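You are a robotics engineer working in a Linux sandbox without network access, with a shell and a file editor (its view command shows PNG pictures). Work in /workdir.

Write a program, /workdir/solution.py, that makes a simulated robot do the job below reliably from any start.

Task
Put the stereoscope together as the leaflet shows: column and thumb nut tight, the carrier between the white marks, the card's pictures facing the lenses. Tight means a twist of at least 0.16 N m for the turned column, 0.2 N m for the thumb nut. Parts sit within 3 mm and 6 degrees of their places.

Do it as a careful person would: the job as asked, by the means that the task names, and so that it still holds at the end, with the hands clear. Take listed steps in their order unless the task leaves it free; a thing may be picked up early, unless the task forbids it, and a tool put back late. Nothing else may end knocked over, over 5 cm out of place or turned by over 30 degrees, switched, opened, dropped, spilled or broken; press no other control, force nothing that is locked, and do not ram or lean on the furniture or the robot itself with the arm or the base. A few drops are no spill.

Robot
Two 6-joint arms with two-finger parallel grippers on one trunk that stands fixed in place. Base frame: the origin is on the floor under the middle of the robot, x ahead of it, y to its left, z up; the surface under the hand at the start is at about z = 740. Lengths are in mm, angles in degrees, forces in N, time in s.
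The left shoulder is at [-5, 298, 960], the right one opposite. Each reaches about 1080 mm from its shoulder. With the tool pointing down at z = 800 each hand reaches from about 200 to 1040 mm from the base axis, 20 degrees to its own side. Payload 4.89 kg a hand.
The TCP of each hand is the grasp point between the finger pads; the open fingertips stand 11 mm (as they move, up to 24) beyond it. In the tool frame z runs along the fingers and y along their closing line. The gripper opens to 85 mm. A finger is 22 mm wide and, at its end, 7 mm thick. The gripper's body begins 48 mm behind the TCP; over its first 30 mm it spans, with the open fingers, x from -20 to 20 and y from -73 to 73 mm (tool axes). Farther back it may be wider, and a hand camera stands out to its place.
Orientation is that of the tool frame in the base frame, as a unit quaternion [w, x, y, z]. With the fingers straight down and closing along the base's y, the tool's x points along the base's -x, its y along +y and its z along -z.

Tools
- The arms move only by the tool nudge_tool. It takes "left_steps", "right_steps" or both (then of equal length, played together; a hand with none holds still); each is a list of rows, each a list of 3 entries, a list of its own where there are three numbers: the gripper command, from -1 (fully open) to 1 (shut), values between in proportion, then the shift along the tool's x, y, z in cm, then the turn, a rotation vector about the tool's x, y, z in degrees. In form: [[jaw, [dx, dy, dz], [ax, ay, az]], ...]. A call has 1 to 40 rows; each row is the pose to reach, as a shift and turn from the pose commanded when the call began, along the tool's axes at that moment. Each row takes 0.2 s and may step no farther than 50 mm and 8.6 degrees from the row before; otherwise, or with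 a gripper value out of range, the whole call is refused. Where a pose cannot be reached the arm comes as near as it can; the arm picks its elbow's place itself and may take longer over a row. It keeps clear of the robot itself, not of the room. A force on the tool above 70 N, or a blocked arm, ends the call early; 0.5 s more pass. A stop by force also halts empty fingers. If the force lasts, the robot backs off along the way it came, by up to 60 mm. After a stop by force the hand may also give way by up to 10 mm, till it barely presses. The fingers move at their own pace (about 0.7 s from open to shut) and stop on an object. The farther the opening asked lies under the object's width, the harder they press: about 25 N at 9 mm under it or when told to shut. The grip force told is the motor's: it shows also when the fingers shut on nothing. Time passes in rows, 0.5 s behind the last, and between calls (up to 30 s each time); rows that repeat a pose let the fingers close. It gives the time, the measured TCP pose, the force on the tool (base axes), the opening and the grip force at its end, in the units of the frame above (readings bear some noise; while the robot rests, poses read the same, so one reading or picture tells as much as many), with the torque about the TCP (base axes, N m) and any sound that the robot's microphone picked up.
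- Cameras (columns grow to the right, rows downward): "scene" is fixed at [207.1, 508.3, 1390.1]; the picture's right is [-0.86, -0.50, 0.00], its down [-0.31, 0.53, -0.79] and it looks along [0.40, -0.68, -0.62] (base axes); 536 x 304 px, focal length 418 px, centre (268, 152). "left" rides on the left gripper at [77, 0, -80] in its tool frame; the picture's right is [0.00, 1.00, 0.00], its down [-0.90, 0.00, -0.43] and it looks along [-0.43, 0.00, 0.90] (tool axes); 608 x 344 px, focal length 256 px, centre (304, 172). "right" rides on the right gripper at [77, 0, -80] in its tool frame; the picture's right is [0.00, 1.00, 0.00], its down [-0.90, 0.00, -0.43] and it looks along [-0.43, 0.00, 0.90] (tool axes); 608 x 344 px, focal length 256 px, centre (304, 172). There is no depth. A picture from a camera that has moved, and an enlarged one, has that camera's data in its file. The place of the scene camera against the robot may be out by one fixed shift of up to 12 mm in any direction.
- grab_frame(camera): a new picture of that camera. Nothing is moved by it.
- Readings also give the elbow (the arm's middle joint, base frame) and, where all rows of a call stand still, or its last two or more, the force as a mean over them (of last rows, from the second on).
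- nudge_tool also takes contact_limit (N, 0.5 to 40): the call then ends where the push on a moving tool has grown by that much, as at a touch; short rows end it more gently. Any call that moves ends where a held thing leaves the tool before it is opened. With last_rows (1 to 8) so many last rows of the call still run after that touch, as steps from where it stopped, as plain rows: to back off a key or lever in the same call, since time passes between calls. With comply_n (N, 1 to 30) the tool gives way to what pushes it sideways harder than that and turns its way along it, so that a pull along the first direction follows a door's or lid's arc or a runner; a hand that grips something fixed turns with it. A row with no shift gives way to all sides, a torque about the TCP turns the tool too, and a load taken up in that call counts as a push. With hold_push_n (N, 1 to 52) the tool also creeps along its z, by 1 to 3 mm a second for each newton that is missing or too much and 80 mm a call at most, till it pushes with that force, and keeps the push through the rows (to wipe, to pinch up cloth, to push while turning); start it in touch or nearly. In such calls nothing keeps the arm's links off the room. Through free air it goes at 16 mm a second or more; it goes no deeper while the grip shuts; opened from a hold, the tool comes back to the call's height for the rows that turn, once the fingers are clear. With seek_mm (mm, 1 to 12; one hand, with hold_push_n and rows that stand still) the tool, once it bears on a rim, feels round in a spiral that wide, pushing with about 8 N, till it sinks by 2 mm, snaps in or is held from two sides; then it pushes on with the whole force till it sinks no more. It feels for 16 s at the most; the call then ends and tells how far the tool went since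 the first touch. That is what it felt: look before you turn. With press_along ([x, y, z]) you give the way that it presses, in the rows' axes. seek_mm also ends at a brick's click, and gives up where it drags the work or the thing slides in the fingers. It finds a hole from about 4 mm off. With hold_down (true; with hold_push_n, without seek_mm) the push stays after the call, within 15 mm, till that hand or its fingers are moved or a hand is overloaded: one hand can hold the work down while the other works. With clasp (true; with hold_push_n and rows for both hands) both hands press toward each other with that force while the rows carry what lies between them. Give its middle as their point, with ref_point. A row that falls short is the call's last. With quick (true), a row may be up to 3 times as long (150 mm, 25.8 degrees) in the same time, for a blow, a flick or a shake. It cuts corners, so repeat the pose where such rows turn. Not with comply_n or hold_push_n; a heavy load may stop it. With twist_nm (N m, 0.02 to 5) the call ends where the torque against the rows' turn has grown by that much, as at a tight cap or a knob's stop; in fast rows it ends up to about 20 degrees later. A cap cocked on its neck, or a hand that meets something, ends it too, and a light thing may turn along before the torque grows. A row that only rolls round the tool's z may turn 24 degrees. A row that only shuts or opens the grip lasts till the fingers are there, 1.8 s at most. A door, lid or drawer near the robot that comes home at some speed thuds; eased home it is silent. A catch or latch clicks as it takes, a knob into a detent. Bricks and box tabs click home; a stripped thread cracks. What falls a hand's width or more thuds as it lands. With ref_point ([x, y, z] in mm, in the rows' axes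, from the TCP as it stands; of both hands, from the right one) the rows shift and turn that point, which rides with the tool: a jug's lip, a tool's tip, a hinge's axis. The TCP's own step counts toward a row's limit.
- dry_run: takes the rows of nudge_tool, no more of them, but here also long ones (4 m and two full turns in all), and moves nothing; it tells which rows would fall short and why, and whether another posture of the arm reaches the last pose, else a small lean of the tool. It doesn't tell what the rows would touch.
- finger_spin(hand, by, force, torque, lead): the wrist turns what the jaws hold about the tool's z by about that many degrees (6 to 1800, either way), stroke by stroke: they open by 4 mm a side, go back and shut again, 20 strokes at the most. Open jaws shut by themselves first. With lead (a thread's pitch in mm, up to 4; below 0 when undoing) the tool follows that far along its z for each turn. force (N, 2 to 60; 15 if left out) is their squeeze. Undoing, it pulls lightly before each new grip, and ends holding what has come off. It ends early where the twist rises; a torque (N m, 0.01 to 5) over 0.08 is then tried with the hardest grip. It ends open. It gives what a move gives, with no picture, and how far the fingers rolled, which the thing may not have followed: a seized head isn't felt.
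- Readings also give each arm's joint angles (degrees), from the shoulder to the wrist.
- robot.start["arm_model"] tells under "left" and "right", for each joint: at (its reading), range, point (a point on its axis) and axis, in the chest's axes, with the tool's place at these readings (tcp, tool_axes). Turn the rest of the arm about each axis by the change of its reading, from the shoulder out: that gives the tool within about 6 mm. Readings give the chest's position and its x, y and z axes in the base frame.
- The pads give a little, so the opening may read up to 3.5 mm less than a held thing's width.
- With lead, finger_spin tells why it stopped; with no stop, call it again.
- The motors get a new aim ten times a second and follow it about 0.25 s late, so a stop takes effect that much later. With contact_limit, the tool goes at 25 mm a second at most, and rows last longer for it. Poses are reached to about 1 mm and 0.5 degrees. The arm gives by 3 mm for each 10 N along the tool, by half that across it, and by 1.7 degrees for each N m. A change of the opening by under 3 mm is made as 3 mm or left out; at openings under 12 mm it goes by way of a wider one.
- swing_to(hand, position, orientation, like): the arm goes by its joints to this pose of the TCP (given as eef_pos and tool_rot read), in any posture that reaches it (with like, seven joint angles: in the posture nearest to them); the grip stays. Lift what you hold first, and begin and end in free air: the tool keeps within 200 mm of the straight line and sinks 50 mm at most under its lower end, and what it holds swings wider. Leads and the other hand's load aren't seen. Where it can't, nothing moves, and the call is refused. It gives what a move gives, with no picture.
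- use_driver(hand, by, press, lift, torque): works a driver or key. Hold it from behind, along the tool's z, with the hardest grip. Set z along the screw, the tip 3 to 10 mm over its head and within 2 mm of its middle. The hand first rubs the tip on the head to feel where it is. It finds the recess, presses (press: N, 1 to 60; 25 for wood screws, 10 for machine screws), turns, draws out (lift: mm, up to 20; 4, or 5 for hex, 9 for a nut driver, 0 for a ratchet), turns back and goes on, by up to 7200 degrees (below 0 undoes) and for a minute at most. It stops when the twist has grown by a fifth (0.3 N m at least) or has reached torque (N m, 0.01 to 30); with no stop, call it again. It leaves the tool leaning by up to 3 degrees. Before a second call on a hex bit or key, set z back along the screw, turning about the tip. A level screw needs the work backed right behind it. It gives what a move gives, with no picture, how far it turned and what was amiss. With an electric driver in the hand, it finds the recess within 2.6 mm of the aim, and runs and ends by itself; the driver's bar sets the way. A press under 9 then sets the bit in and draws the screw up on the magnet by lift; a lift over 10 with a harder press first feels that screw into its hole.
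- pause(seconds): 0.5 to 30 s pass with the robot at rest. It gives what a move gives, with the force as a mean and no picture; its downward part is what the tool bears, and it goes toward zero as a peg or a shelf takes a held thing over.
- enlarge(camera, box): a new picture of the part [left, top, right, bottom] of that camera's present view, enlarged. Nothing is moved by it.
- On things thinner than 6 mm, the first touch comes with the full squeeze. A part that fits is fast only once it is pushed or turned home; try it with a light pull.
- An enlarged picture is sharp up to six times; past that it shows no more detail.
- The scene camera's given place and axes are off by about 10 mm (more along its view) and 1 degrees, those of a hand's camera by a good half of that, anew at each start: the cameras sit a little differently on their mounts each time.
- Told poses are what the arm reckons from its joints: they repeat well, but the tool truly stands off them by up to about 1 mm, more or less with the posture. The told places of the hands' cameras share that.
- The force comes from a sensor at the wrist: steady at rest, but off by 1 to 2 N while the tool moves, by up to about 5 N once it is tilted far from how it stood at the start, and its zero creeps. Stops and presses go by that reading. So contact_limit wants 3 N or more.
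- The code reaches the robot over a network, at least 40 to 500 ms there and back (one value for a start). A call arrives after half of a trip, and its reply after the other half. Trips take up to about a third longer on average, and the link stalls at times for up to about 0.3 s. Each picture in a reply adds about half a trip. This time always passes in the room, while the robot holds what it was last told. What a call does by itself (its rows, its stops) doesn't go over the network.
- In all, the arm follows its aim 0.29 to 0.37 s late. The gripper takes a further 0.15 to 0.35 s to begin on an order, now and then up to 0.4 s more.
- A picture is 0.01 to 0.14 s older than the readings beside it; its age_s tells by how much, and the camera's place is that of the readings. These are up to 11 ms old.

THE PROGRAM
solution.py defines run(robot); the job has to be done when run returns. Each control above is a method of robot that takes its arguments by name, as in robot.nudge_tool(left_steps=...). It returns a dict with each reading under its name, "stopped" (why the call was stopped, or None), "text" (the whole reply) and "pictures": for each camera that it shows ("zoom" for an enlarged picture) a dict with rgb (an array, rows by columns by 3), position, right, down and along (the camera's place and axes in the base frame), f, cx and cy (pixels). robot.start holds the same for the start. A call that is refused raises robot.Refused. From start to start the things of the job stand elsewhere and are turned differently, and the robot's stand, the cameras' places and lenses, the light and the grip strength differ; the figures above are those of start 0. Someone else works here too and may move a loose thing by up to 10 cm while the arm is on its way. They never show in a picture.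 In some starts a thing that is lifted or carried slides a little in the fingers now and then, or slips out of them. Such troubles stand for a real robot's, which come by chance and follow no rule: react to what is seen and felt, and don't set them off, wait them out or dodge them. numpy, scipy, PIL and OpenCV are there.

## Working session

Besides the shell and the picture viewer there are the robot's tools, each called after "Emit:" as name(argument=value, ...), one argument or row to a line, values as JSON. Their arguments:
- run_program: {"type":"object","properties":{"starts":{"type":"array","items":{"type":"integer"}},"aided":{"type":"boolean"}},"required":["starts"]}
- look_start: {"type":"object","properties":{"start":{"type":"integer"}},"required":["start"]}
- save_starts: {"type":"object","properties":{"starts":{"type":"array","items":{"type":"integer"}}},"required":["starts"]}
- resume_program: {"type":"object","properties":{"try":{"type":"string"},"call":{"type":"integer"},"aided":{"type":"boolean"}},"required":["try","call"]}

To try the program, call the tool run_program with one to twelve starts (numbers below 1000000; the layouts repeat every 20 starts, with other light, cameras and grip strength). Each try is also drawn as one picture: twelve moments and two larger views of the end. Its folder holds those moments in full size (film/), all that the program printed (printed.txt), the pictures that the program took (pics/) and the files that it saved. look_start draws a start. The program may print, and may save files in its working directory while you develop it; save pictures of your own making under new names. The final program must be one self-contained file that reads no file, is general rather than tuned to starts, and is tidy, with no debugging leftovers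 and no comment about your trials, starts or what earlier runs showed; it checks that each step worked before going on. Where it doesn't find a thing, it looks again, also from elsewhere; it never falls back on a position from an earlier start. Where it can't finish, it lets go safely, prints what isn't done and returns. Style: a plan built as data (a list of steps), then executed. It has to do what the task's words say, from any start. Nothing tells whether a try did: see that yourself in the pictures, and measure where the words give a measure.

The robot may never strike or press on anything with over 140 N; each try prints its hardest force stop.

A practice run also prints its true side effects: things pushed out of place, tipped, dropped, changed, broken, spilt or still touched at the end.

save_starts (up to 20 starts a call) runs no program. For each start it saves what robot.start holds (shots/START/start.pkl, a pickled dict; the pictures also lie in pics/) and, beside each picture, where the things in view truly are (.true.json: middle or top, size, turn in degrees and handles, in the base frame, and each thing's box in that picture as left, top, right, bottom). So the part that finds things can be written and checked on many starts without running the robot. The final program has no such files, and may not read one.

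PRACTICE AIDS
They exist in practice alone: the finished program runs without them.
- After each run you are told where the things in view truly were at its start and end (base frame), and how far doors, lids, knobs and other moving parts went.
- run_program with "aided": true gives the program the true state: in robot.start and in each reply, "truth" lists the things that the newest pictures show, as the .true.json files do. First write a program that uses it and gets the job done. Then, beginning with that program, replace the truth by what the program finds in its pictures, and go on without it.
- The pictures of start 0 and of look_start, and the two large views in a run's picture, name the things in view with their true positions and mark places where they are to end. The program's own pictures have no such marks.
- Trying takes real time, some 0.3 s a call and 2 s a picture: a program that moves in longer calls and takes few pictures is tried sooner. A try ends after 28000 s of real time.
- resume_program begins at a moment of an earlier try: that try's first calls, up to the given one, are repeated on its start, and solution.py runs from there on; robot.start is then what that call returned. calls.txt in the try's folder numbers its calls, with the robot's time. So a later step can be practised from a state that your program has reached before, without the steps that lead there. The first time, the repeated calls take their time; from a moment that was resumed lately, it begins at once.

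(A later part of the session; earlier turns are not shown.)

```bash
cd /workdir; cat dev/src/20_vision.py dev/src/25_hand.py
```

```text
# ----------------------------------------------------------------------------------------------------------------
# Pictures, and fitting shapes to their edges
# ----------------------------------------------------------------------------------------------------------------

CAMERA = frame((77, 0, -80), np.array([[0, 1, 0], [-0.9026, 0, -0.4306], [-0.4306, 0, 0.9026]]).T)
CAMERA[:3, :3] = Rotation.from_matrix(CAMERA[:3, :3]).as_matrix()
DEGREE = np.pi / 180


class Mount:
    """How a hand camera truly sits against its told place, and the hues that the table has in its pictures."""
    SPREAD = np.array([5.0, 4.0, 8.0, 0.6, 0.6, 0.6])

    def __init__(self):
        self.pose, self.table = np.eye(4), np.zeros(3)


class View:
    """A picture of a hand camera; screens are the bodies that may hide something in it."""

    def __init__(self, picture, tcp, mount, screens=()):
        self.rgb, self.mount, self.screens = picture['rgb'], mount, list(screens)
        axes = Rotation.from_matrix(np.c_[picture['right'], picture['down'], picture['along']]).as_matrix()
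        self.tool = frame(tcp, axes @ CAMERA[:3, :3].T)
        self.told = self.tool @ CAMERA
        self.f, self.centre = picture['f'], np.array([picture['cx'], picture['cy']]) - 0.5
        self.size = np.array(self.rgb.shape[1::-1])
        red, green, blue = np.moveaxis(self.rgb.astype(np.float32), 2, 0)
        self.tones = np.dstack([(red + green + blue) / 3, red - green, green - blue])

    @property
    def pose(self):
        return self.told @ self.mount.pose

    def from_tool(self):
        """The same view in the tool's frame, for things that ride with the tool."""
        view, back = copy.copy(self), inv(self.tool)
        view.told, view.tool = CAMERA, np.eye(4)
        view.screens = [replace(body, pose=back @ body.pose) for body in self.screens]
        return view

    def without(self, body):
        view = copy.copy(self)
        view.screens = [screen for screen in self.screens if screen is not body]
        return view

    def pixels(self, points):
        local = apply(inv(self.pose), points)
        return self.centre + self.f * local[..., :2] / np.maximum(local[..., 2:], 1e-3)

    def holds(self, pixels, margin=0):
        return ((pixels >= margin) & (pixels <= self.size - 1 - margin)).all(-1)

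    def hidden(self, points, owner=None):
        return hidden(points, self.pose[:3, 3], [body for body in self.screens if body is not owner])

    def worth(self):
        """For each pixel, how much it tells about the table: nothing where a finger is, little where it looks far."""
        columns, rows = np.meshgrid(*[np.arange(n) for n in self.size])
        rays = unit(np.dstack([columns - self.centre[0], rows - self.centre[1], np.full(rows.shape, self.f)]))
        worth = (np.maximum(0, -rays @ self.pose[2, :3]) ** 3).astype(np.float32)
        for piece in self.screens[-1].shape.pieces:
            corners = np.clip(self.pixels(apply(self.screens[-1].pose, piece.points)), -5000, 5000)
            cv2.fillConvexPoly(worth, cv2.convexHull(corners.astype(np.int32)), 0)
        return cv2.erode(worth, np.ones((7, 7)), borderValue=0)


def sample(image, pixels):
    flat = pixels.reshape(len(pixels), -1, 2).astype(np.float32)
    values = cv2.remap(image, flat[..., 0], flat[..., 1], cv2.INTER_LINEAR, borderMode=cv2.BORDER_REPLICATE)
    return values.reshape(pixels.shape[:-1] + image.shape[2:])


class Trace:
    """The picture's edges across one body's outline in one view, and how the outline moves with the poses."""
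    STEPS, PEAKS = 24, 4

    def __init__(self, view, body, reach):
        to_camera = inv(view.pose) @ body.pose
        at, along, index, contour = body.shape.outline(inv(to_camera)[:3, 3])
        local, tangent = apply(to_camera, at), along @ to_camera[:3, :3].T
        depth = np.maximum(local[:, 2:], 1e-3)
        pixels = view.centre + view.f * local[:, :2] / depth
        course = tangent[:, :2] - local[:, :2] / depth * tangent[:, 2:]
        keep = view.holds(pixels, 4) & (norm(course, axis=1) > 0.2)
        keep[keep] = ~view.hidden(apply(body.pose, at[keep]), body)
        self.count = int(keep.sum())
        if not self.count:
            return
        at, local, depth, course = at[keep], local[keep], depth[keep], course[keep]
        self.index, self.contour, self.pixels = index[keep], contour[keep], pixels[keep]
        self.weight = np.minimum(norm(course, axis=1), 1) * np.where(self.contour, 1.0, 0.5)
        self.scale = view.f / float(np.median(depth))
        course = unit(course)
        self.normal = np.c_[-course[:, 1], course[:, 0]]
        lever = np.c_[self.normal, -(self.normal * local[:, :2] / depth).sum(1)] * view.f / depth / self.scale
        self.by_mount = -np.c_[lever, np.cross(local, lever) * DEGREE]
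        lever = lever @ to_camera[:3, :3]
        self.by_pose = np.c_[lever, np.cross(at, lever) * DEGREE]
        self._find_edges(view, course, reach)

    def _find_edges(self, view, course, reach):
        step = max(0.5, reach * self.scale / self.STEPS)
        steps = np.arange(-self.STEPS - 4, self.STEPS + 5) * step
        aside = np.array([-1, -0.5, 0, 0.5, 1]) * np.clip(0.7 * self.scale, 1.5, 5)
        tones = cv2.GaussianBlur(view.tones, (0, 0), step / 2) if step > 1 else view.tones
        grid = (self.pixels[:, None, None] + steps[:, None, None] * self.normal[:, None, None]
                + aside[:, None] * course[:, None, None])
        profile = sample(tones, grid).mean(2)
        width = max(1.0, 1.0 / step)
        slope = ndimage.gaussian_filter1d(profile, width, axis=1, order=1) * width * 2.5
        level = ndimage.uniform_filter1d(profile[..., 0], 9, axis=1) + 25
        strength = np.sqrt((slope ** 2) @ np.array([1.0, 2.0, 2.0])) / level
        before, middle, after = strength[:, 3:-5], strength[:, 4:-4], strength[:, 5:-3]
        self.step = step / self.scale
        self.response = middle / (middle + 0.15)
        peaks = np.where((middle > before) & (middle >= after), middle, 0)
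        best = np.argsort(-peaks, 1)[:, :self.PEAKS]
        before, middle, after, peaks = (np.take_along_axis(a, best, 1) for a in (before, middle, after, peaks))
        fine = np.clip(0.5 * (before - after) / np.minimum(before - 2 * middle + after, -1e-6), -0.5, 0.5)
        self.offsets = (best - self.STEPS + fine) * self.step
        self.strengths = peaks ** 2 / (peaks ** 2 + 0.12 ** 2)

    def match(self, moved, tolerance):
        """For an outline moved by so much: each point's distance from its edge, and how far to trust that."""
        misses = self.offsets - moved[:, None]
        likely = self.strengths * np.exp(-0.5 * (misses / tolerance) ** 2)
        total = likely.sum(1)
        return (likely * misses).sum(1) / (total + 1e-9), self.weight * np.minimum(total, 1)


def outer(spread, axes):
    """The stiffness that holds a pose within a spread, which is given along and about other axes than its own."""
    change = np.zeros((6, 6))
    change[:3, :3] = change[3:, 3:] = axes[:3, :3]
    change[:3, 3:] = np.cross(axes[:3, 3], axes[:3, :3].T).T * DEGREE
    return change.T @ np.diag(1 / np.array(spread, float) ** 2) @ change


@dataclass
class Guess:
    """A body to be fitted to its views. It lies within spread of its present pose, along and about the given axes."""
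    body: Body
    views: list
    spread: tuple
    axes: np.ndarray = None

    def __post_init__(self):
        self.pose = self.body.pose.copy()
        self.axes = frame(self.body.middle) if self.axes is None else self.axes
        self.stiffness = outer(self.spread, inv(self.axes) @ self.pose)

    def search(self, reach, swing, freedoms=(0, 1, 5)):
        """Moves the body to the best place on a grid of two shifts and a turn, numbered as in spread."""
        traces = [t for t in (Trace(view, self.body, 1.6 * reach) for view in self.views) if t.count]
        shifts = np.linspace(-reach, reach, 21)
        swings = np.linspace(-swing, swing, 11) if swing else [0]
        grid = np.zeros((21 * 21 * len(swings), 6))
        grid[:, freedoms] = list(itertools.product(shifts, shifts, swings))
        axes = inv(self.body.pose) @ self.axes
        turns = grid[:, 3:] @ axes[:3, :3].T
        moves = np.c_[grid[:, :3] @ axes[:3, :3].T + np.cross(axes[:3, 3], turns) * DEGREE, turns]
        scores = -1e-6 * (grid ** 2).sum(1)
        for t in traces:
            some = np.arange(0, t.count, 1 + t.count // 200)
            places = np.clip(np.rint(moves @ t.by_pose[some].T / t.step).astype(int) + t.STEPS, 0, 2 * t.STEPS)
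            scores += t.response[some, places] @ t.weight[some] * t.count / len(some)
        self.body.pose = self.body.pose @ axes @ from_vector(grid[scores.argmax()]) @ inv(axes)


def fit(guesses, reaches=(3.0, 1.5, 1.0), mount=None):
    """Fits bodies, and a camera's mount if one is given, to the edges in their views.

    Returns for each body the share of its outline that lies on edges.
    """
    free = [g.body for g in guesses] + ([mount] if mount else [])
    priors = [g.pose for g in guesses] + ([np.eye(4)] if mount else [])
    stiffness = block_diag(*[g.stiffness for g in guesses], *([np.diag(mount.SPREAD ** -2)] if mount else []))
    for reach in reaches:
        traces = [(k, Trace(view, g.body, reach)) for k, g in enumerate(guesses) for view in g.views]
        traces = [(k, t) for k, t in traces if t.count]
        strain = np.concatenate([to_vector(inv(prior) @ thing.pose) for prior, thing in zip(priors, free)])
        change = np.zeros(len(strain))
        for narrowing in (0.6, 0.45, 0.35, 0.25, 0.2, 0.2):
            matrix, pull = stiffness.copy(), -stiffness @ (strain + change)
            for k, t in traces:
                columns = np.r_[6 * k:6 * k + 6, 6 * len(guesses):len(strain)]
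                slopes = np.c_[t.by_pose, t.by_mount] if mount else t.by_pose
                misses, trust = t.match(slopes @ change[columns], max(reach * narrowing, 0.7 / t.scale))
                weighed = slopes.T * trust / (0.6 ** 2 + (1.5 / t.scale) ** 2)
                matrix[np.ix_(columns, columns)] += weighed @ slopes
                pull[columns] += weighed @ misses
            change += np.linalg.solve(matrix, pull)
        for k, thing in enumerate(free):
            thing.pose = thing.pose @ from_vector(change[6 * k:6 * k + 6])
    return [edge_share(g.body, g.views) for g in guesses]


def edge_share(body, views):
    """The share of a body's visible outline that lies on edges of the pictures."""
    traces = [t for t in (Trace(view, body, 1.0) for view in views) if t.count]
    found = sum(t.match(np.zeros(t.count), max(0.5, 1.0 / t.scale))[1].sum() for t in traces)
    return float(found / (sum(t.weight.sum() for t in traces) + 5))


def locate(body, views, spread, reach=6.0):
    """Fits a body that is expected within reach of its pose; returns the share of its outline that was found."""
    guess = Guess(body, views, spread)
    share, near = fit([guess], (2.0, 1.2, 0.8))[0], body.pose
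    if reach > 3:
        looks_round = TURNS.get(body.kind, 1) > 2 and abs(body.pose[2, 2]) > 0.9
        guess.search(reach, 0 if looks_round else min(10.0, reach / body.shape.radius / DEGREE))
        farther = fit([guess], (2.0, 1.2, 0.8))[0] if max(gap(near, body.pose)) > 0.5 else 0.0
        if farther > share + 0.02:
            return farther
    body.pose = near
    return share


def hues(rgb):
    """Red over green, green over blue and brightness, as logarithms."""
    red, green, blue = np.moveaxis(np.log(np.asarray(rgb, float) + 8), -1, 0)
    return np.stack([red - green, green - blue, (red + green + blue) / 3], -1)


def skin_hues(body, some, view):
    """Which of some points of a body's skin the view shows, and their hues against the table's."""
    normals = body.shape.skin_normals[some] @ body.pose[:3, :3].T
    points, eye = apply(body.pose, body.shape.skin[some]) + 0.3 * normals, view.pose[:3, 3]
    pixels = view.pixels(points)
    seen = view.holds(pixels) & ((unit(eye - points) * normals).sum(1) > 0.3)
    seen[seen] = ~(view.hidden(points[seen], body) | hidden(points[seen], eye, [body]))
    return seen, hues(sample(view.rgb, np.clip(pixels, 0, view.size))[seen]) - view.mount.table


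def colour_share(body, views):
    """How well the views show a body's colours at its pose, from 0 to 1; each of its main materials counts alike."""
    some = np.random.default_rng(0).permutation(len(body.shape.skin))[:300]
    some = some[np.isin(body.shape.skin_materials[some], list(COLOURS))]
    materials = body.shape.skin_materials[some]
    means, spreads = np.array([COLOURS[material] for material in materials]).transpose(1, 0, 2)
    matches, counts = np.zeros(len(some)), np.zeros(len(some))
    for view in views:
        seen, found = skin_hues(body, some, view)
        matches[seen] += np.exp(-0.25 * (((found - means[seen]) / spreads[seen]) ** 2).sum(1))
        counts += seen
    groups = [materials == m for m in set(materials) if counts[materials == m].sum() > 0.08 * counts.sum()]
    return float(np.mean([matches[group].sum() / counts[group].sum() for group in groups])) if groups else 0.0


def facing(card, views):
    """Which way the card's pictures face: above zero toward its -x, as they should, and zero if no face shows.

    The back is plain; the pictures have a light sky over a dark sea.
    """
    (x, y, z), votes = card.shape.skin.T, 0.0
    for view, side in itertools.product(views, SIDES):
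        (low, sea), (high, sky) = (skin_hues(card, (x * side > 0.7) & (abs(y) < 75) & (abs(z - height) < 6), view)
                                   for height in (24, 47))
        shown = min(low.mean(), high.mean())
        if shown > 0.25:
            votes -= side * shown * np.clip((np.median(sky[:, 2]) - np.median(sea[:, 2])) / 0.38 - 1, -1, 1)
    return votes
# ----------------------------------------------------------------------------------------------------------------
# The gripper and the arm
# ----------------------------------------------------------------------------------------------------------------

WIDEST = 85.0
DOWN = turn(y=180)
STICKING = np.array([0.6, 0.6, 0.6, 0.3, 0.3, 0.4])


def fingertip(opening):
    """How far the fingertips stand beyond the TCP."""
    return 11 + 0.955 * (np.sqrt(57.15 ** 2 - (opening / 2 - 5.1) ** 2) - 43.2)


def pad_shape(opening):
    half, tip = opening / 2 + 0.1, fingertip(opening)
    profile = [(10.85, tip - 37), (10.85, tip - 3), (9.95, tip - 0.9), (7.85, tip)]
    pads = [Piece([(a * x, side * y, z) for a in SIDES for y in (half, half + 6.8) for x, z in profile], 'pad')
            for side in SIDES]
    return Shape(pads, spacing=1.0)


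@functools.cache
def finger_shape(opening):
    """The fingers and their links, as far as they block the camera's view."""
    half, tip = opening / 2, fingertip(opening)
    pieces = []
    for side in SIDES:
        pieces += [box(11.5, (side * (half - 0.3), side * (half + 8)), (tip - 38, tip + 0.7), 'pad'),
                   box(8.5, (side * (half + 7), side * (half + 15)), (tip - 38, tip - 4), 'pad'),
                   Piece([(a * x, side * y, z) for a in SIDES for x, y, z in (
                       (15, half, tip - 38), (15, half + 17, tip - 34), (15, half + 36, tip - 42),
                       (15, 76, -66), (20, half, tip - 44), (20, 5, -78))], 'pad')]
    return Shape(pieces, spacing=50)


def row_of_balls(a, b, radius, count):
    return np.c_[np.linspace(a, b, count), np.full(count, radius)]


@functools.cache
def hand_balls(opening):
    """Balls (x, y, z, radius) in the tool frame that cover the gripper and its camera."""
    half, tip = opening / 2, fingertip(opening)
    knuckle = (half + 26, tip - 44)
    rows = [row_of_balls((x, half + y, tip - (1 if abs(x) < 9 else 2)), (x, half + y, tip - 36), 1, 11)
            for x in (-10, -7, -3.5, 0, 3.5, 7, 10) for y in (1, 6)]
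    rows += [row_of_balls((x, half + 10, tip - 9), (x, half + 10, tip - 37), 4, 6) for x in (-3.5, 3.5)]
    rows += [row_of_balls((x, half + 8, tip - 43), (x, *knuckle), 7, 3) for x in (-8, 0, 8)]
    rows += [row_of_balls((x, *knuckle), (x, 60 + opening / 20, -64), 8, 5) for x in (-7, 7)]
    rows += [row_of_balls((x, half + 8, tip - 46), (x, 13, -75), 7, 5) for x in (-13, 0, 13)]
    rows += [[(0, 0, -63, 15), (0, 18, -63, 15), (0, 25, -85, 20), (0, 50, -78, 14), (-40, 12, -90, 20),
              (-40, 12, -110, 20), (90, 5, -92, 22), (62, 0, -110, 12), (0, 0, -135, 45), (0, 0, -175, 45)]]
    balls = np.vstack(rows)
    return np.vstack([balls, balls * (1, -1, 1, 1)])


def placed(pose, balls):
    return np.c_[apply(pose, balls[:, :3]), balls[:, 3]]


class Trouble(Exception):
    """A step did not go as it should."""


@dataclass
class Load:
    """A part in a hand: where it came from, what the tool bore without it, its pose in the hand (grip),
    and how it last showed there in a picture (seen, share).
    """
    body: Body
    hold: Hold
    origin: np.ndarray
    free: float
    grip: np.ndarray
    seen: np.ndarray = None
    share: float = 0.0


class Link:
    """The robot and its newest readings."""

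    def __init__(self, robot):
        self.robot, self.readings = robot, dict(robot.start)

    def call(self, control, **arguments):
        try:
            reply = getattr(self.robot, control)(**arguments)
        except self.robot.Refused as refusal:
            raise Trouble(f'{control} was refused: {refusal}') from refusal
        self.readings.update(reply)
        return reply


class Arm:
    """One arm with its gripper and its camera."""
    UPPER, FORE, SIDEWAYS, WRIST, TOOL = 425.0, 392.2, 134.0, 100.0, 242.0
    ROLL = 168.0

    def __init__(self, link, side):
        self.link, self.side, self.mount = link, side, Mount()
        self.mirror = np.array([1, -1 if side == 'left' else 1, 1])
        self.base = np.add(link.readings['chest position'], link.readings['arm_model'][side]['point'][0])
        self.aim, self.commanded = WIDEST, self.pose
        self.load, self.pads = None, []
        view = self._view(link.readings['pictures'][side], [])
        self.mount.table, self.first_view = np.median(hues(view.rgb[view.worth() > 0.5]), 0), view

    @property
    def pose(self):
        w, x, y, z = self.link.readings[self.side + '_tool_rot']
        return frame(self.link.readings[self.side + '_eef_pos'], Rotation.from_quat([x, y, z, w]).as_matrix())

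    @property
    def opening(self):
        return float(np.clip(self.link.readings[self.side + '_opening'], 0, WIDEST + 0.5))

    @property
    def twist(self):
        """The torque that works against a clockwise turn of a tool that points down."""
        return self.link.readings[self.side + '_ft_torque'][2]

    @property
    def cargo(self):
        """Points of what the hand holds, as balls in the tool frame."""
        return np.zeros((0, 4)) if self.load is None else self.load.body.balls(self.load.grip)

    def weigh(self):
        """The downward force on the tool at rest."""
        return -self.link.call('pause', seconds=0.8)[self.side + '_mean force'][2]

    def holds(self):
        """Whether the fingers still stand apart as on their load."""
        return self.opening > max(0.9, self.load.hold.width - 8)

    def height_over(self, seat):
        if not self.holds():
            raise Trouble(f'the {self.load.body.kind} has slipped out of the fingers')
        return (self.pose @ self.load.grip)[2, 3] - seat[2, 3]

    def _wrist(self, position, z):
        """The wrist's middle, the normal of the arm's plane and the last link but one, as on a right arm."""
        z = z * self.mirror
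        wrist = (position - self.base) * self.mirror - self.TOOL * z
        bearing = np.arctan2(wrist[1], wrist[0]) - np.arcsin(self.SIDEWAYS / max(norm(wrist[:2]), self.SIDEWAYS))
        inward = np.array([-np.sin(bearing), np.cos(bearing), 0])
        return wrist, inward, unit(np.cross(z, inward))

    def roll(self, pose):
        """The last joint's angle at a pose."""
        link = self._wrist(pose[:3, 3], pose[:3, 2])[2]
        x, z = pose[:3, 0] * self.mirror, pose[:3, 2] * self.mirror
        return float(np.degrees(np.arctan2(np.cross(-link, x) @ z, -link @ x)))

    def rolled(self, position, z, roll):
        """The pose with that position, tool axis and angle of the last joint."""
        link = self._wrist(position, z)[2]
        x = -(link * np.cos(roll * DEGREE) + np.cross(z * self.mirror, link) * np.sin(roll * DEGREE)) * self.mirror
        return frame(position, np.c_[x, np.cross(z, x), z])

    def links(self, pose):
        """Balls that cover the arm at a pose, or None where the pose is beyond its joints."""
        wrist, inward, link = self._wrist(pose[:3, 3], pose[:3, 2])
        z, ahead = pose[:3, 2] * self.mirror, np.cross(inward, UP)
        joint = wrist - self.WRIST * link - (self.SIDEWAYS - 7) * inward
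        along, span = joint @ ahead, np.hypot(joint @ ahead, joint[2])
        if not (240 < span < 806 and along > 130 and abs(z @ inward) < 0.94 and abs(self.roll(pose)) < self.ROLL):
            return None
        lean = np.arctan2(along, joint[2]) - np.arccos(
            (self.UPPER ** 2 + span ** 2 - self.FORE ** 2) / (2 * self.UPPER * span))
        elbow = self.UPPER * (np.sin(lean) * ahead + np.cos(lean) * UP) + 7 * inward
        if not -55 < heading((link @ ahead, link[2])) + heading((joint[2] - elbow[2], along - elbow @ ahead)) < 200:
            return None
        balls = np.vstack([row_of_balls(138 * inward, elbow + 131 * inward, 60, 7),
                           row_of_balls(elbow, elbow + 65 * inward, 62, 2), row_of_balls(elbow, joint, 46, 8),
                           row_of_balls(joint - 8 * inward, joint + 127 * inward - 15 * link, 50, 4),
                           row_of_balls(wrist - 55 * link, wrist, 48, 2),
                           row_of_balls(wrist - 15 * z, wrist + 45 * z, 50, 2)])
        return np.c_[balls[:, :3] * self.mirror + self.base, balls[:, 3]]

    def bulk(self, pose):
        """Large balls round the arm and its hand, which the other arm keeps out of."""
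        hand, links = placed(pose, np.array([(0, 0, -30, 80), (60, 0, -90, 60), (0, 0, -150, 50)])), self.links(pose)
        return hand if links is None else np.vstack([hand, links])

    def swing(self, a, b, step=44.0, swing=7.0):
        """Poses from a (left out) to b along a line, on which the last joint turns evenly."""
        rolls = self.roll(a), self.roll(b)
        rough = norm(b[:3, 3] - a[:3, 3]) / step, abs(rolls[1] - rolls[0]) / swing, gap(a, b)[1] / swing
        for count in itertools.count(int(max(1, *np.ceil(rough)))):
            shares = np.arange(1, count + 1) / count
            poses = [self.rolled(a[:3, 3] + (b[:3, 3] - a[:3, 3]) * s, unit(a[:3, 2] + (b[:3, 2] - a[:3, 2]) * s),
                                 rolls[0] + (rolls[1] - rolls[0]) * s) for s in shares]
            if count > 150 or all(gap(p, q)[1] < swing + 1 for p, q in zip([a] + poses, poses)):
                return poses

    def play(self, poses, opening=None, **options):
        """Takes the tool through the poses, one to a row; returns the last reply."""
        self.aim = self.aim if opening is None else float(np.clip(opening, 0, WIDEST))
        poses = list(poses)
        while True:
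            moves = [to_vector(inv(self.commanded) @ pose) for pose in poses[:40]]
            moves = list(itertools.takewhile(lambda v: norm(v[3:]) < 165, moves))
            reply = self.send(moves, **options)
            if not reply['stopped'] and 'hold_push_n' not in options:
                miss = to_vector(inv(poses[len(moves) - 1]) @ self.pose)
                self.commanded = self.pose @ inv(from_vector(np.clip(0.65 * miss, -STICKING, STICKING)))
            poses = poses[len(moves):]
            if reply['stopped'] or not poses:
                return reply

    def send(self, moves, **options):
        """One call of rows, each a shift and a rotation vector from the commanded pose."""
        rows = [[1 - 2 * self.aim / WIDEST, (v[:3] / 10).tolist(), v[3:].tolist()] for v in np.array(moves, float)]
        reply = self.link.call('nudge_tool', **{self.side + '_steps': rows}, **options)
        sunk = 0 if reply['stopped'] else 0.45 * options.get('hold_push_n', 0)
        self.commanded = self.pose @ shift(z=sunk)
        return reply

    def move(self, poses, **options):
        """Plays the poses; it is an error if anything stops the tool on its way."""
        stopped = self.play(poses, **options)['stopped']
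        if stopped:
            raise Trouble(f'the {self.side} arm was stopped ({stopped})')

    def settle(self, goal, point=np.eye(4)):
        """Corrects the pose until a point that rides with the tool is where the goal puts it."""
        for _ in range(2):
            distance, twist = gap(self.pose @ point, goal @ point)
            if distance < 0.5 and twist < 0.6:
                break
            self.move([shift(1.5, 1.5, 1.5) @ goal] * 2 + [goal] * 2)

    def set_fingers(self, opening):
        self.aim, commanded = opening, self.commanded
        self.send([np.zeros(6)])
        self.commanded = commanded

    def picture(self, screens, points=None):
        """A new view, enlarged to the given points if there are any."""
        if points is None:
            picture = self.link.call('grab_frame', camera=self.side)['pictures'][self.side]
        else:
            picture = self.link.call('enlarge', camera=self.side, box=self._window(points))['pictures']['zoom']
        return self._view(picture, screens)

    def _view(self, picture, screens):
        view = View(picture, self.pose[:3, 3], self.mount, screens)
        view.screens.append(Body(finger_shape(round(self.opening)), view.tool))
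        return view

    def _window(self, points):
        whole = self.link.robot.start['pictures'][self.side]
        size = np.array(whole['rgb'].shape[1::-1])
        local = apply(inv(self.pose @ CAMERA @ self.mount.pose), points)
        pixels = np.clip((whole['cx'], whole['cy']) + whole['f'] * local[:, :2] / np.maximum(local[:, 2:], 20), 0, size)
        half = size / 2 * np.clip(((np.ptp(pixels, axis=0) + 8) / size).max(), 1 / 6, 0.9)
        middle = np.clip((pixels.min(0) + pixels.max(0)) / 2, half, size - half)
        return np.rint(np.r_[middle - half, middle + half]).astype(int).tolist()
```

```bash
cd /workdir; cat dev/src/30_search.py dev/src/40_room.py
```

```text
# ----------------------------------------------------------------------------------------------------------------
# Searching the table for a shape
# ----------------------------------------------------------------------------------------------------------------

STANDING = (5, 5, 0.6, 0.15, 0.15, 5)
LEANING = (5, 5, 0.8, 2, 2, 5)
MOUNTED = (5, 5, 1.0, 0.5, 0.5, 5)
FREE = (5, 5, 5, 4, 4, 5)


def standing(body):
    """How far the pose of a loose thing may differ from the expected one."""
    return LEANING if body.kind in SLOTS or body.pose[2, 2] < 0.99 else STANDING


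@functools.cache
def rests(kind):
    """The poses in which a part can rest on the floor of its frame, over the origin; the upright one is first."""
    shape = SHAPES[kind]
    planes, poses = ConvexHull(shape.corners).equations, []
    for down in [-UP] + [np.array(way, float) for way in FALLS.get(kind, ())]:
        heights = -(planes[:, :3] @ shape.middle + planes[:, 3])
        normal = planes[np.argmax(planes[:, :3] @ down / heights), :3] if down[2] >= 0 else down
        pose = frame(axes=Rotation.align_vectors([-UP], [normal])[0].as_matrix())
        poses.append(shift(*-apply(pose, shape.middle)[:2], -apply(pose, shape.corners)[:, 2].min()) @ pose)
    return poses


@functools.cache
def stencil(kind, rest):
    """Points on the level edges that a resting part shows from above, and the headings of the edges there."""
    pose, rows = rests(kind)[rest], []
    for eye in circle(190, 400, sides=8):
        at, along, _, contour = SHAPES[kind].outline(apply(inv(pose), eye))
        at, along = apply(pose, at), along @ pose[:3, :3].T
        weight = np.where(contour, 1, 0.3) * (1 - along[:, 2] ** 2) ** 2 * (at[:, 2] < Scan.LAYER * (Scan.LAYERS - 1))
        rows.append(np.c_[at, np.arctan2(along[:, 1], along[:, 0]) / DEGREE, weight])
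    rows = np.vstack(rows)
    rows = rows[np.lexsort((rows[:, 1], rows[:, 0], rows[:, 2].round()))]
    shares = np.cumsum(rows[:, 4]) / rows[:, 4].sum()
    return rows[np.searchsorted(shares, (np.arange(130) + 0.5) / 130), :4]


class Scan:
    """The level edges in the space over a stretch of the table, gathered from several views."""
    CELL, LAYER, LAYERS, HEADINGS, RIM = 3.0, 4.0, 31, 8, 80

    def __init__(self, views, low=(270, -740), high=(1130, 330), floor=TABLE):
        self.low, self.floor = np.array(low, float), floor
        self.size = tuple(np.ceil((high - self.low) / self.CELL).astype(int).tolist())
        self.edges = np.zeros((self.LAYERS, self.size[1], self.size[0]), np.complex64)
        seen, self.maps = np.full(self.edges.shape, 0.15, np.float32), {}
        for view in views:
            image = np.dstack([cv2.GaussianBlur(view.tones, (0, 0), 0.9), view.worth()])
            lens = np.array([[view.f, 0, view.centre[0]], [0, view.f, view.centre[1]], [0, 0, 1]])
            for layer in range(self.LAYERS):
                plane = inv(view.pose) @ shift(*self.low, floor + layer * self.LAYER)
                warp = lens @ (plane[:3, [0, 1, 3]] * (self.CELL, self.CELL, 1))
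                flat = cv2.warpPerspective(image, warp, self.size, flags=cv2.INTER_LINEAR | cv2.WARP_INVERSE_MAP)
                dx, dy = (cv2.Sobel(flat, -1, *way, scale=0.25) for way in ((1, 0), (0, 1)))
                xx, yy, xy = (cv2.transform(a * b, np.float32([[1, 2, 2, 0]])) for a, b in ((dx, dx), (dy, dy), (dx, dy)))
                worth = cv2.erode(flat[..., 3].copy(), None)
                gain = worth / (xx + yy + (0.12 * (flat[..., 0] + 25)) ** 2)
                self.edges[layer].real += (yy - xx) * gain
                self.edges[layer].imag -= 2 * xy * gain
                seen[layer] += worth
        self.edges /= seen

    def along(self, layer, way):
        """How clearly an edge runs along one of the headings in each cell of a layer, with a rim of empty cells."""
        if (layer, way) not in self.maps:
            response = (self.edges[layer] * np.exp(-2j * np.pi * way / self.HEADINGS)).real
            self.maps[layer, way] = np.pad(np.rint(100 * response).astype(np.int8), self.RIM)
        return self.maps[layer, way]

    def wall(self):
        """The y of the wall on the right, from the long edge at its foot; None if there is no such edge."""
        xs, ys = (self.low[i] + self.CELL * np.arange(self.size[i]) for i in (0, 1))
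        clearness = self.edges[0].real[:, (xs > 380) & (xs < 900)].mean(1) * (ys < -480)
        return ys[clearness.argmax()] if clearness.max() > 0.2 else None

    def places(self, kind, rest=0):
        """A resting part where it matches the edges, as (score, body), the best first."""
        points = stencil(kind, rest)
        span = 60 if kind == 'leaflet' else 360 / (TURNS.get(kind, 1) if abs(rests(kind)[rest][2, 2]) > 0.9 else 1)
        count = 1 if span < 45 else int(np.ceil(span * DEGREE * min(140, SHAPES[kind].radius) / 5))
        best, yaws = np.full(self.size[::-1], -1, np.int16), np.zeros(self.size[::-1])
        for yaw in (np.arange(count) / count - 0.5) * span:
            cells = np.rint(apply(turn(z=yaw), points[:, :3]) / (self.CELL, self.CELL, self.LAYER)).astype(int)
            ways = np.rint((points[:, 3] + yaw) * self.HEADINGS / 180).astype(int) % self.HEADINGS
            score = np.zeros_like(best)
            for (x, y, layer), way in zip((cells + (self.RIM, self.RIM, 0)).tolist(), ways.tolist()):
                score += self.along(layer, way)[y:y + self.size[1], x:x + self.size[0]]
            yaws[score > best] = yaw
            np.maximum(best, score, out=best)
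        rows, columns = np.nonzero((best == ndimage.maximum_filter(best, 9)) & (best > 0))
        for i in np.argsort(-best[rows, columns])[:300]:
            cell = rows[i], columns[i]
            place = shift(*(self.low + self.CELL * np.array(cell[::-1])), self.floor) @ turn(z=yaws[cell])
            yield best[cell] / (100 * len(points)), Body(SHAPES[kind], place @ rests(kind)[rest], kind)


def reversed_pose(body):
    """The body's pose if it stood the other way round in the same place."""
    return body.pose @ shift(*body.shape.middle) @ turn(z=180) @ shift(*-body.shape.middle)


def overlap(a, b):
    return norm(a.middle - b.middle) < a.shape.radius + b.shape.radius and any(
        x.shape.distance(apply(inv(x.pose) @ y.pose, y.shape.sparse)).min() < -2 for x, y in ((a, b), (b, a)))


@dataclass
class Find:
    """A body as fitted to views, and how well its edges and its colours agree with them."""
    body: Body
    edges: float = 0.0
    colours: float = 0.0

    @property
    def rating(self):
        return self.edges + self.colours

    @property
    def likely(self):
        return (self.edges > 0.42 and self.colours > 0.3) or (self.edges > 0.68 and self.colours > 0.1)

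    @property
    def sure(self):
        return self.edges > 0.54 and self.colours > 0.42


def examine(body, views, spread, reach=5.0, bias=0.15):
    """Fits a copy of the body to the views; if its two ends differ, it is turned round where that wins by the bias."""
    views, finds = [view.without(body) for view in views], []
    for pose in [body.pose] + ([reversed_pose(body)] if body.kind in ('rail', 'hood') else []):
        trial = replace(body, pose=pose)
        finds.append(Find(trial, locate(trial, views, spread, reach), colour_share(trial, views)))
    find = finds[-1] if finds[-1].rating > finds[0].rating + bias else finds[0]
    if body.kind == 'card' and facing(find.body, views) < -2 * bias:
        find.body.pose = reversed_pose(find.body)
    return find


def search(kind, views, scan, allowed, expected=()):
    """Looks for a thing at the expected poses, then all over the scan in each way that it can rest; None if in vain."""

    def scanned(rest):
        places = list(itertools.islice((place for place in scan.places(kind, rest) if allowed(place[1])), 20))
        places = [place for place in places if place[0] > places[0][0] - 0.15]
        return [body for _, body in sorted(places, key=lambda p: -p[0] - 0.4 * colour_share(p[1], views))[:3]]

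    best, first = Find(None), [Body(SHAPES[kind], pose, kind) for pose in expected]
    for bodies in itertools.chain([first], map(scanned, range(kind in SLOTS, len(rests(kind))))):
        for body in bodies:
            find = examine(body, views, standing(body), 15 if kind == 'leaflet' else 5, bias=0)
            best = max(best, find, key=lambda f: (f.sure, f.likely, f.rating))
            if best.sure:
                return best.body
    return best.body if best.likely else None


# ----------------------------------------------------------------------------------------------------------------
# Planning: free ways, grips and viewpoints
# ----------------------------------------------------------------------------------------------------------------

NEIGHBOURS = Shape([box((-700, 300), (30, 700), (0, 40), 'air'), box((-700, 300), (160, 700), (0, 130), 'air'),
                    box((0, 300), (100, 700), (0, 270), 'air')], spacing=200)

PARKED = dict(left=shift(380, 380, 1130) @ DOWN, right=shift(380, -340, 1130) @ DOWN)


def space(a, b):
    """The least distance between two sets of balls."""
    return (cdist(a[:, :3], b[:, :3]) - a[:, 3:] - b[:, 3]).min()


@dataclass
class Grasp:
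    """How an arm takes a part (the part then lying at start), and the pose in which it is to leave it."""
    arm: Arm
    hold: Hold
    lean: float
    tool: np.ndarray
    start: np.ndarray
    end: np.ndarray
    cost: float


class Room:
    """What stands on the table, and where the arms may go."""
    HOVER, TRANSIT, SNUG = 70.0, 105.0, 1.4

    def __init__(self, arms):
        self.arms, self.bodies, self.fences = arms, {}, []
        self.wall, self.back = -1000.0, 1200.0
        self.tried = collections.Counter()

    def fence_in(self):
        """Keeps the arms out of the place to the left of the parts, and from behind the leaflet."""
        leaflet = self.bodies['leaflet'].balls()
        left = max(body.balls()[:, 1].max() for body in self.bodies.values())
        self.fences = [Body(NEIGHBOURS, shift(leaflet[:, 0].min(), left, TABLE))]
        self.back = leaflet[:, 0].max() + 10

    def other(self, arm):
        return self.arms[1 - self.arms.index(arm)]

    def others(self, *left_out):
        busy = list(left_out) + [arm.load.body for arm in self.arms if arm.load]
        return [body for body in self.bodies.values() if body not in busy] + self.fences

    def clearance(self, balls, bodies):
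        low, high = (balls[:, :3] - balls[:, 3:]).min(0), (balls[:, :3] + balls[:, 3:]).max(0)
        near = [b for b in bodies if norm(np.clip(b.middle, low, high) - b.middle) < b.shape.radius + 40]
        return min([low[2] - TABLE, low[1] - self.wall - 10, self.back - high[0]] + [b.clearance(balls) for b in near])

    def room_at(self, arm, pose, opening, bodies, cargo=()):
        """How much room there is round an arm, its hand and its cargo (balls in the tool frame) at a pose."""
        links = arm.links(pose)
        if links is None:
            return -100.0
        hand = placed(pose, np.vstack([hand_balls(round(opening)), *cargo]))
        return min(self.clearance(links, bodies) - 3, self.clearance(hand, bodies))

    def route(self, arm, goal):
        """Poses that lead the arm and what it holds to the goal, or None."""
        bodies, cargo = self.others(), arm.cargo
        still = self.other(arm).bulk(self.other(arm).pose)

        def room(pose):
            return min(self.room_at(arm, pose, arm.opening, bodies, [cargo]), space(arm.bulk(pose), still))

        def above(pose, height):
            pose = raised(pose, max(0.0, height - pose[2, 3]))
            inward = unit((arm.base - pose[:3, 3]) * (1, 1, 0))
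            return next((p for p in (shift(*inward * d) @ pose for d in range(0, 200, 20)) if arm.links(p) is not None),
                        pose)

        def wanted(pose):
            return min([13.5] + [least for at, least in ends if apart(at, pose) < 80])

        start = above(arm.pose, 0)
        ends = [(pose, max(room(pose), -20) - 1.5) for pose in (start, goal)]
        hanging = np.vstack([hand_balls(round(arm.opening)), cargo])
        low = max(TABLE + self.TRANSIT + pose[2, 3] - placed(pose, hanging)[:, 2].min() for pose in (start, goal))
        low = low if apart(start, goal) > 120 else 0.0
        top = max(start[2, 3], goal[2, 3], low)
        centre = arm.rolled(np.array([560, arm.base[1] * 0.45, 1120]), -UP, (arm.roll(start) + arm.roll(goal)) / 2)
        detours = [[above(start, h), above(goal, h)] for h in (low, top, top + 40, top + 90, top + 150, top + 220)]
        detours += [[above(start, h), centre, above(goal, h)] for h in (top + 40, 1060, 1130)]
        detours += [[shift(*way) @ start, above(shift(*way) @ start, h), above(goal, h)]
                    for distance in (50, 100) for way in circle(distance, 0, sides=8) for h in (top + 10, top + 90)]
        for detour in detours:
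            corners = [start] + detour + [goal]
            legs = [(a, b) for a, b in zip(corners, corners[1:]) if max(gap(a, b)) > 0.5] or [(start, goal)]
            if all(room(pose) >= wanted(pose) for a, b in legs for pose in arm.swing(a, b, 16, 6)):
                legs = [(arm.pose, start)] + legs if apart(arm.pose, start) > 1 else legs
                return [pose for a, b in legs for pose in arm.swing(a, b, *((36, 7) if arm.load else (44, 14))) + [b]]
        return None

    def handling_cost(self, arm, hold, tool, part, pose, rise, bodies):
        """The cost of gripping or releasing a part at a pose and moving it up from there, or None if that won't go."""
        at = straightened(pose) @ tool
        lean, slant, least = angle(at[:3, 2], -UP), abs(at[2, 1]), 40.0
        if lean > 62 or slant > 0.35 or any(arm.links(raised(at, h)) is None for h in (0, rise)):
            return None
        parked = self.other(arm).bulk(PARKED[self.other(arm).side])
        if space(arm.bulk(raised(at @ shift(z=-self.HOVER), 170)), parked) < 15:
            return None
        for there, opening, near in ((at, hold.approach, bodies + [replace(part, pose=pose)]), (at, hold.width, bodies),
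                                     (at @ shift(z=-self.HOVER), hold.approach, bodies),
                                     (at @ shift(z=-self.HOVER / 2), hold.approach, bodies),
                                     (raised(at, rise / 2), hold.width, bodies), (raised(at, rise), hold.width, bodies)):
            least = min(least, self.room_at(arm, there, opening, near))
            if least < self.SNUG:
                return None
        return lean / 60 + 3 * slant + (abs(arm.roll(at)) / 200) ** 2 + max(0.0, 5 - least) / 20

    def grasp(self, part, ends, rise, bodies, fitting=True, start=None):
        """The best way to bring a part from where it lies to one of the poses in ends, or None.

        Fitting is left to the right arm, and to the holds that are made for it. Ways that were tried count as worse.
        """
        start, turns, best = part.pose if start is None else start, likenesses(part.kind), None
        options = [(hold.cost + abs(lean) / 60 + (arm.side == 'left') + 0.3 * self.tried[arm, hold, lean], arm, hold, lean, flip)
                   for arm in self.arms[:1 if fitting else 2] for hold in HOLDS[part.kind] if hold.fitting or not fitting
                   for lean in hold.leans for flip in (SIDES if len(turns) == 1 else [1])]
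        for cost, arm, hold, lean, flip in sorted(options, key=lambda option: option[0]):
            if best and cost > best.cost - 0.3:
                break
            tool, chosen = hold.tool(lean, flip), []
            for poses in ([start], ends):
                rated = [(self.handling_cost(arm, hold, tool, part, p @ t, rise, bodies), p @ t)
                         for p in poses for t in turns]
                rated = [r for r in rated if r[0] is not None]
                if not rated:
                    break
                chosen.append(min(rated, key=lambda r: r[0]))
            else:
                total = cost + chosen[0][0] + chosen[1][0]
                if not best or total < best.cost:
                    best = Grasp(arm, hold, lean, tool, chosen[0][1], chosen[1][1], total)
        return best

    def rolls(self, arm, position, opening, bodies):
        """The widest range over which the last joint can turn a hand that points down there."""
        free = [(self.room_at(arm, arm.rolled(position, -UP, roll), opening, bodies) > self.SNUG, roll)
                for roll in range(-160, 161, 10)]
        runs = [[roll for _, roll in run] for is_free, run in itertools.groupby(free, lambda f: f[0]) if is_free]
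        widest = max(runs, key=len, default=[])
        if len(widest) < 8:
            raise Trouble('there is no room to turn the hand')
        return widest[0], widest[-1]

    def open_ground(self, part):
        """A place on the table for the part, with much room round it."""
        taken = np.vstack([body.balls() for body in self.others(part)])[:, :2]
        grid = np.array(list(itertools.product(range(440, 741, 20), np.arange(self.wall + 240, 60, 20))))
        room = cdist(grid, taken).min(1) - part.shape.radius
        return shift(*grid[np.argmax(np.minimum(room, 70) - 0.08 * norm(grid - (570, -150), axis=1))], TABLE)

    def showing_places(self, arm, near):
        """Tool poses near a given one at which the held part shows against the bare table, the best first."""
        bodies, cargo = self.others(), arm.cargo

        def cost(pose):
            eye = (pose @ CAMERA)[:3, 3]
            rays = apply(pose, cargo[:, :3]) - eye
            behind = eye + rays * (eye[2] - TABLE - 1) / np.maximum(-rays[:, 2:], 10)
            return hidden(behind, eye, bodies).mean() + gap(pose, near)[0] / 450

        ways = [way for height in (25, 70) for r in (0, 50, 100) for way in circle(r, height, sides=8 if r else 1)]
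        poses = sorted((shift(*way) @ near for way in ways), key=cost)
        return (pose for pose in poses if self.room_at(arm, pose, arm.opening, bodies, [cargo]) > 18)

    def viewpoints(self, arm, points, earlier=()):
        """Tool poses from which the arm's camera sees the points well and from a new side, the best first.

        A thin upright thing is best seen on its face.
        """
        middle = (points.min(0) + points.max(0)) / 2
        distance = max(210.0, 1.5 * norm(points - middle, axis=1).max())
        bodies, rated = self.others(), []
        face = np.linalg.eigh(np.cov(points[:, :2].T))[1][:, 0]
        face *= np.ptp(points[:, :2] @ face) < 10
        screens = [body for body in self.bodies.values() if body.clearance(np.c_[points[::5], 0 * points[::5, 0]]) > 1.2]

        def slant(tool):
            sideways = unit(middle - (tool @ CAMERA)[:3, 3]) * (1, 1, 0)
            return sideways / max(0.43, norm(sideways))

        for bearing, lean, extra in itertools.product(range(0, 360, 30), (0, -20, 16), (0, 80)):
            axes = turn(z=bearing) @ DOWN @ turn(y=lean)
            along = (axes @ CAMERA)[:3, 2]
            eye = middle - along * (distance + extra)
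            pose = shift(*(eye - (axes @ CAMERA)[:3, 3])) @ axes
            if arm.links(pose) is not None:
                novelty = min([0.7 * abs(np.cross(slant(pose), slant(tool))[2]) + 0.15 * norm(slant(pose) - slant(tool)) ** 2
                               for tool in earlier] + [1.1])
                effort = abs(arm.roll(pose) - arm.roll(arm.pose)) / 400 + abs(lean) / 100 + extra / 200
                rated.append((effort - novelty - 1.5 * abs(along[:2] @ face) + 2 * hidden(points, eye, screens).mean(), pose))
        for _, pose in sorted(rated, key=lambda r: r[0]):
            if self.room_at(arm, pose, arm.opening, bodies, [arm.cargo]) > 15:
                yield pose
```

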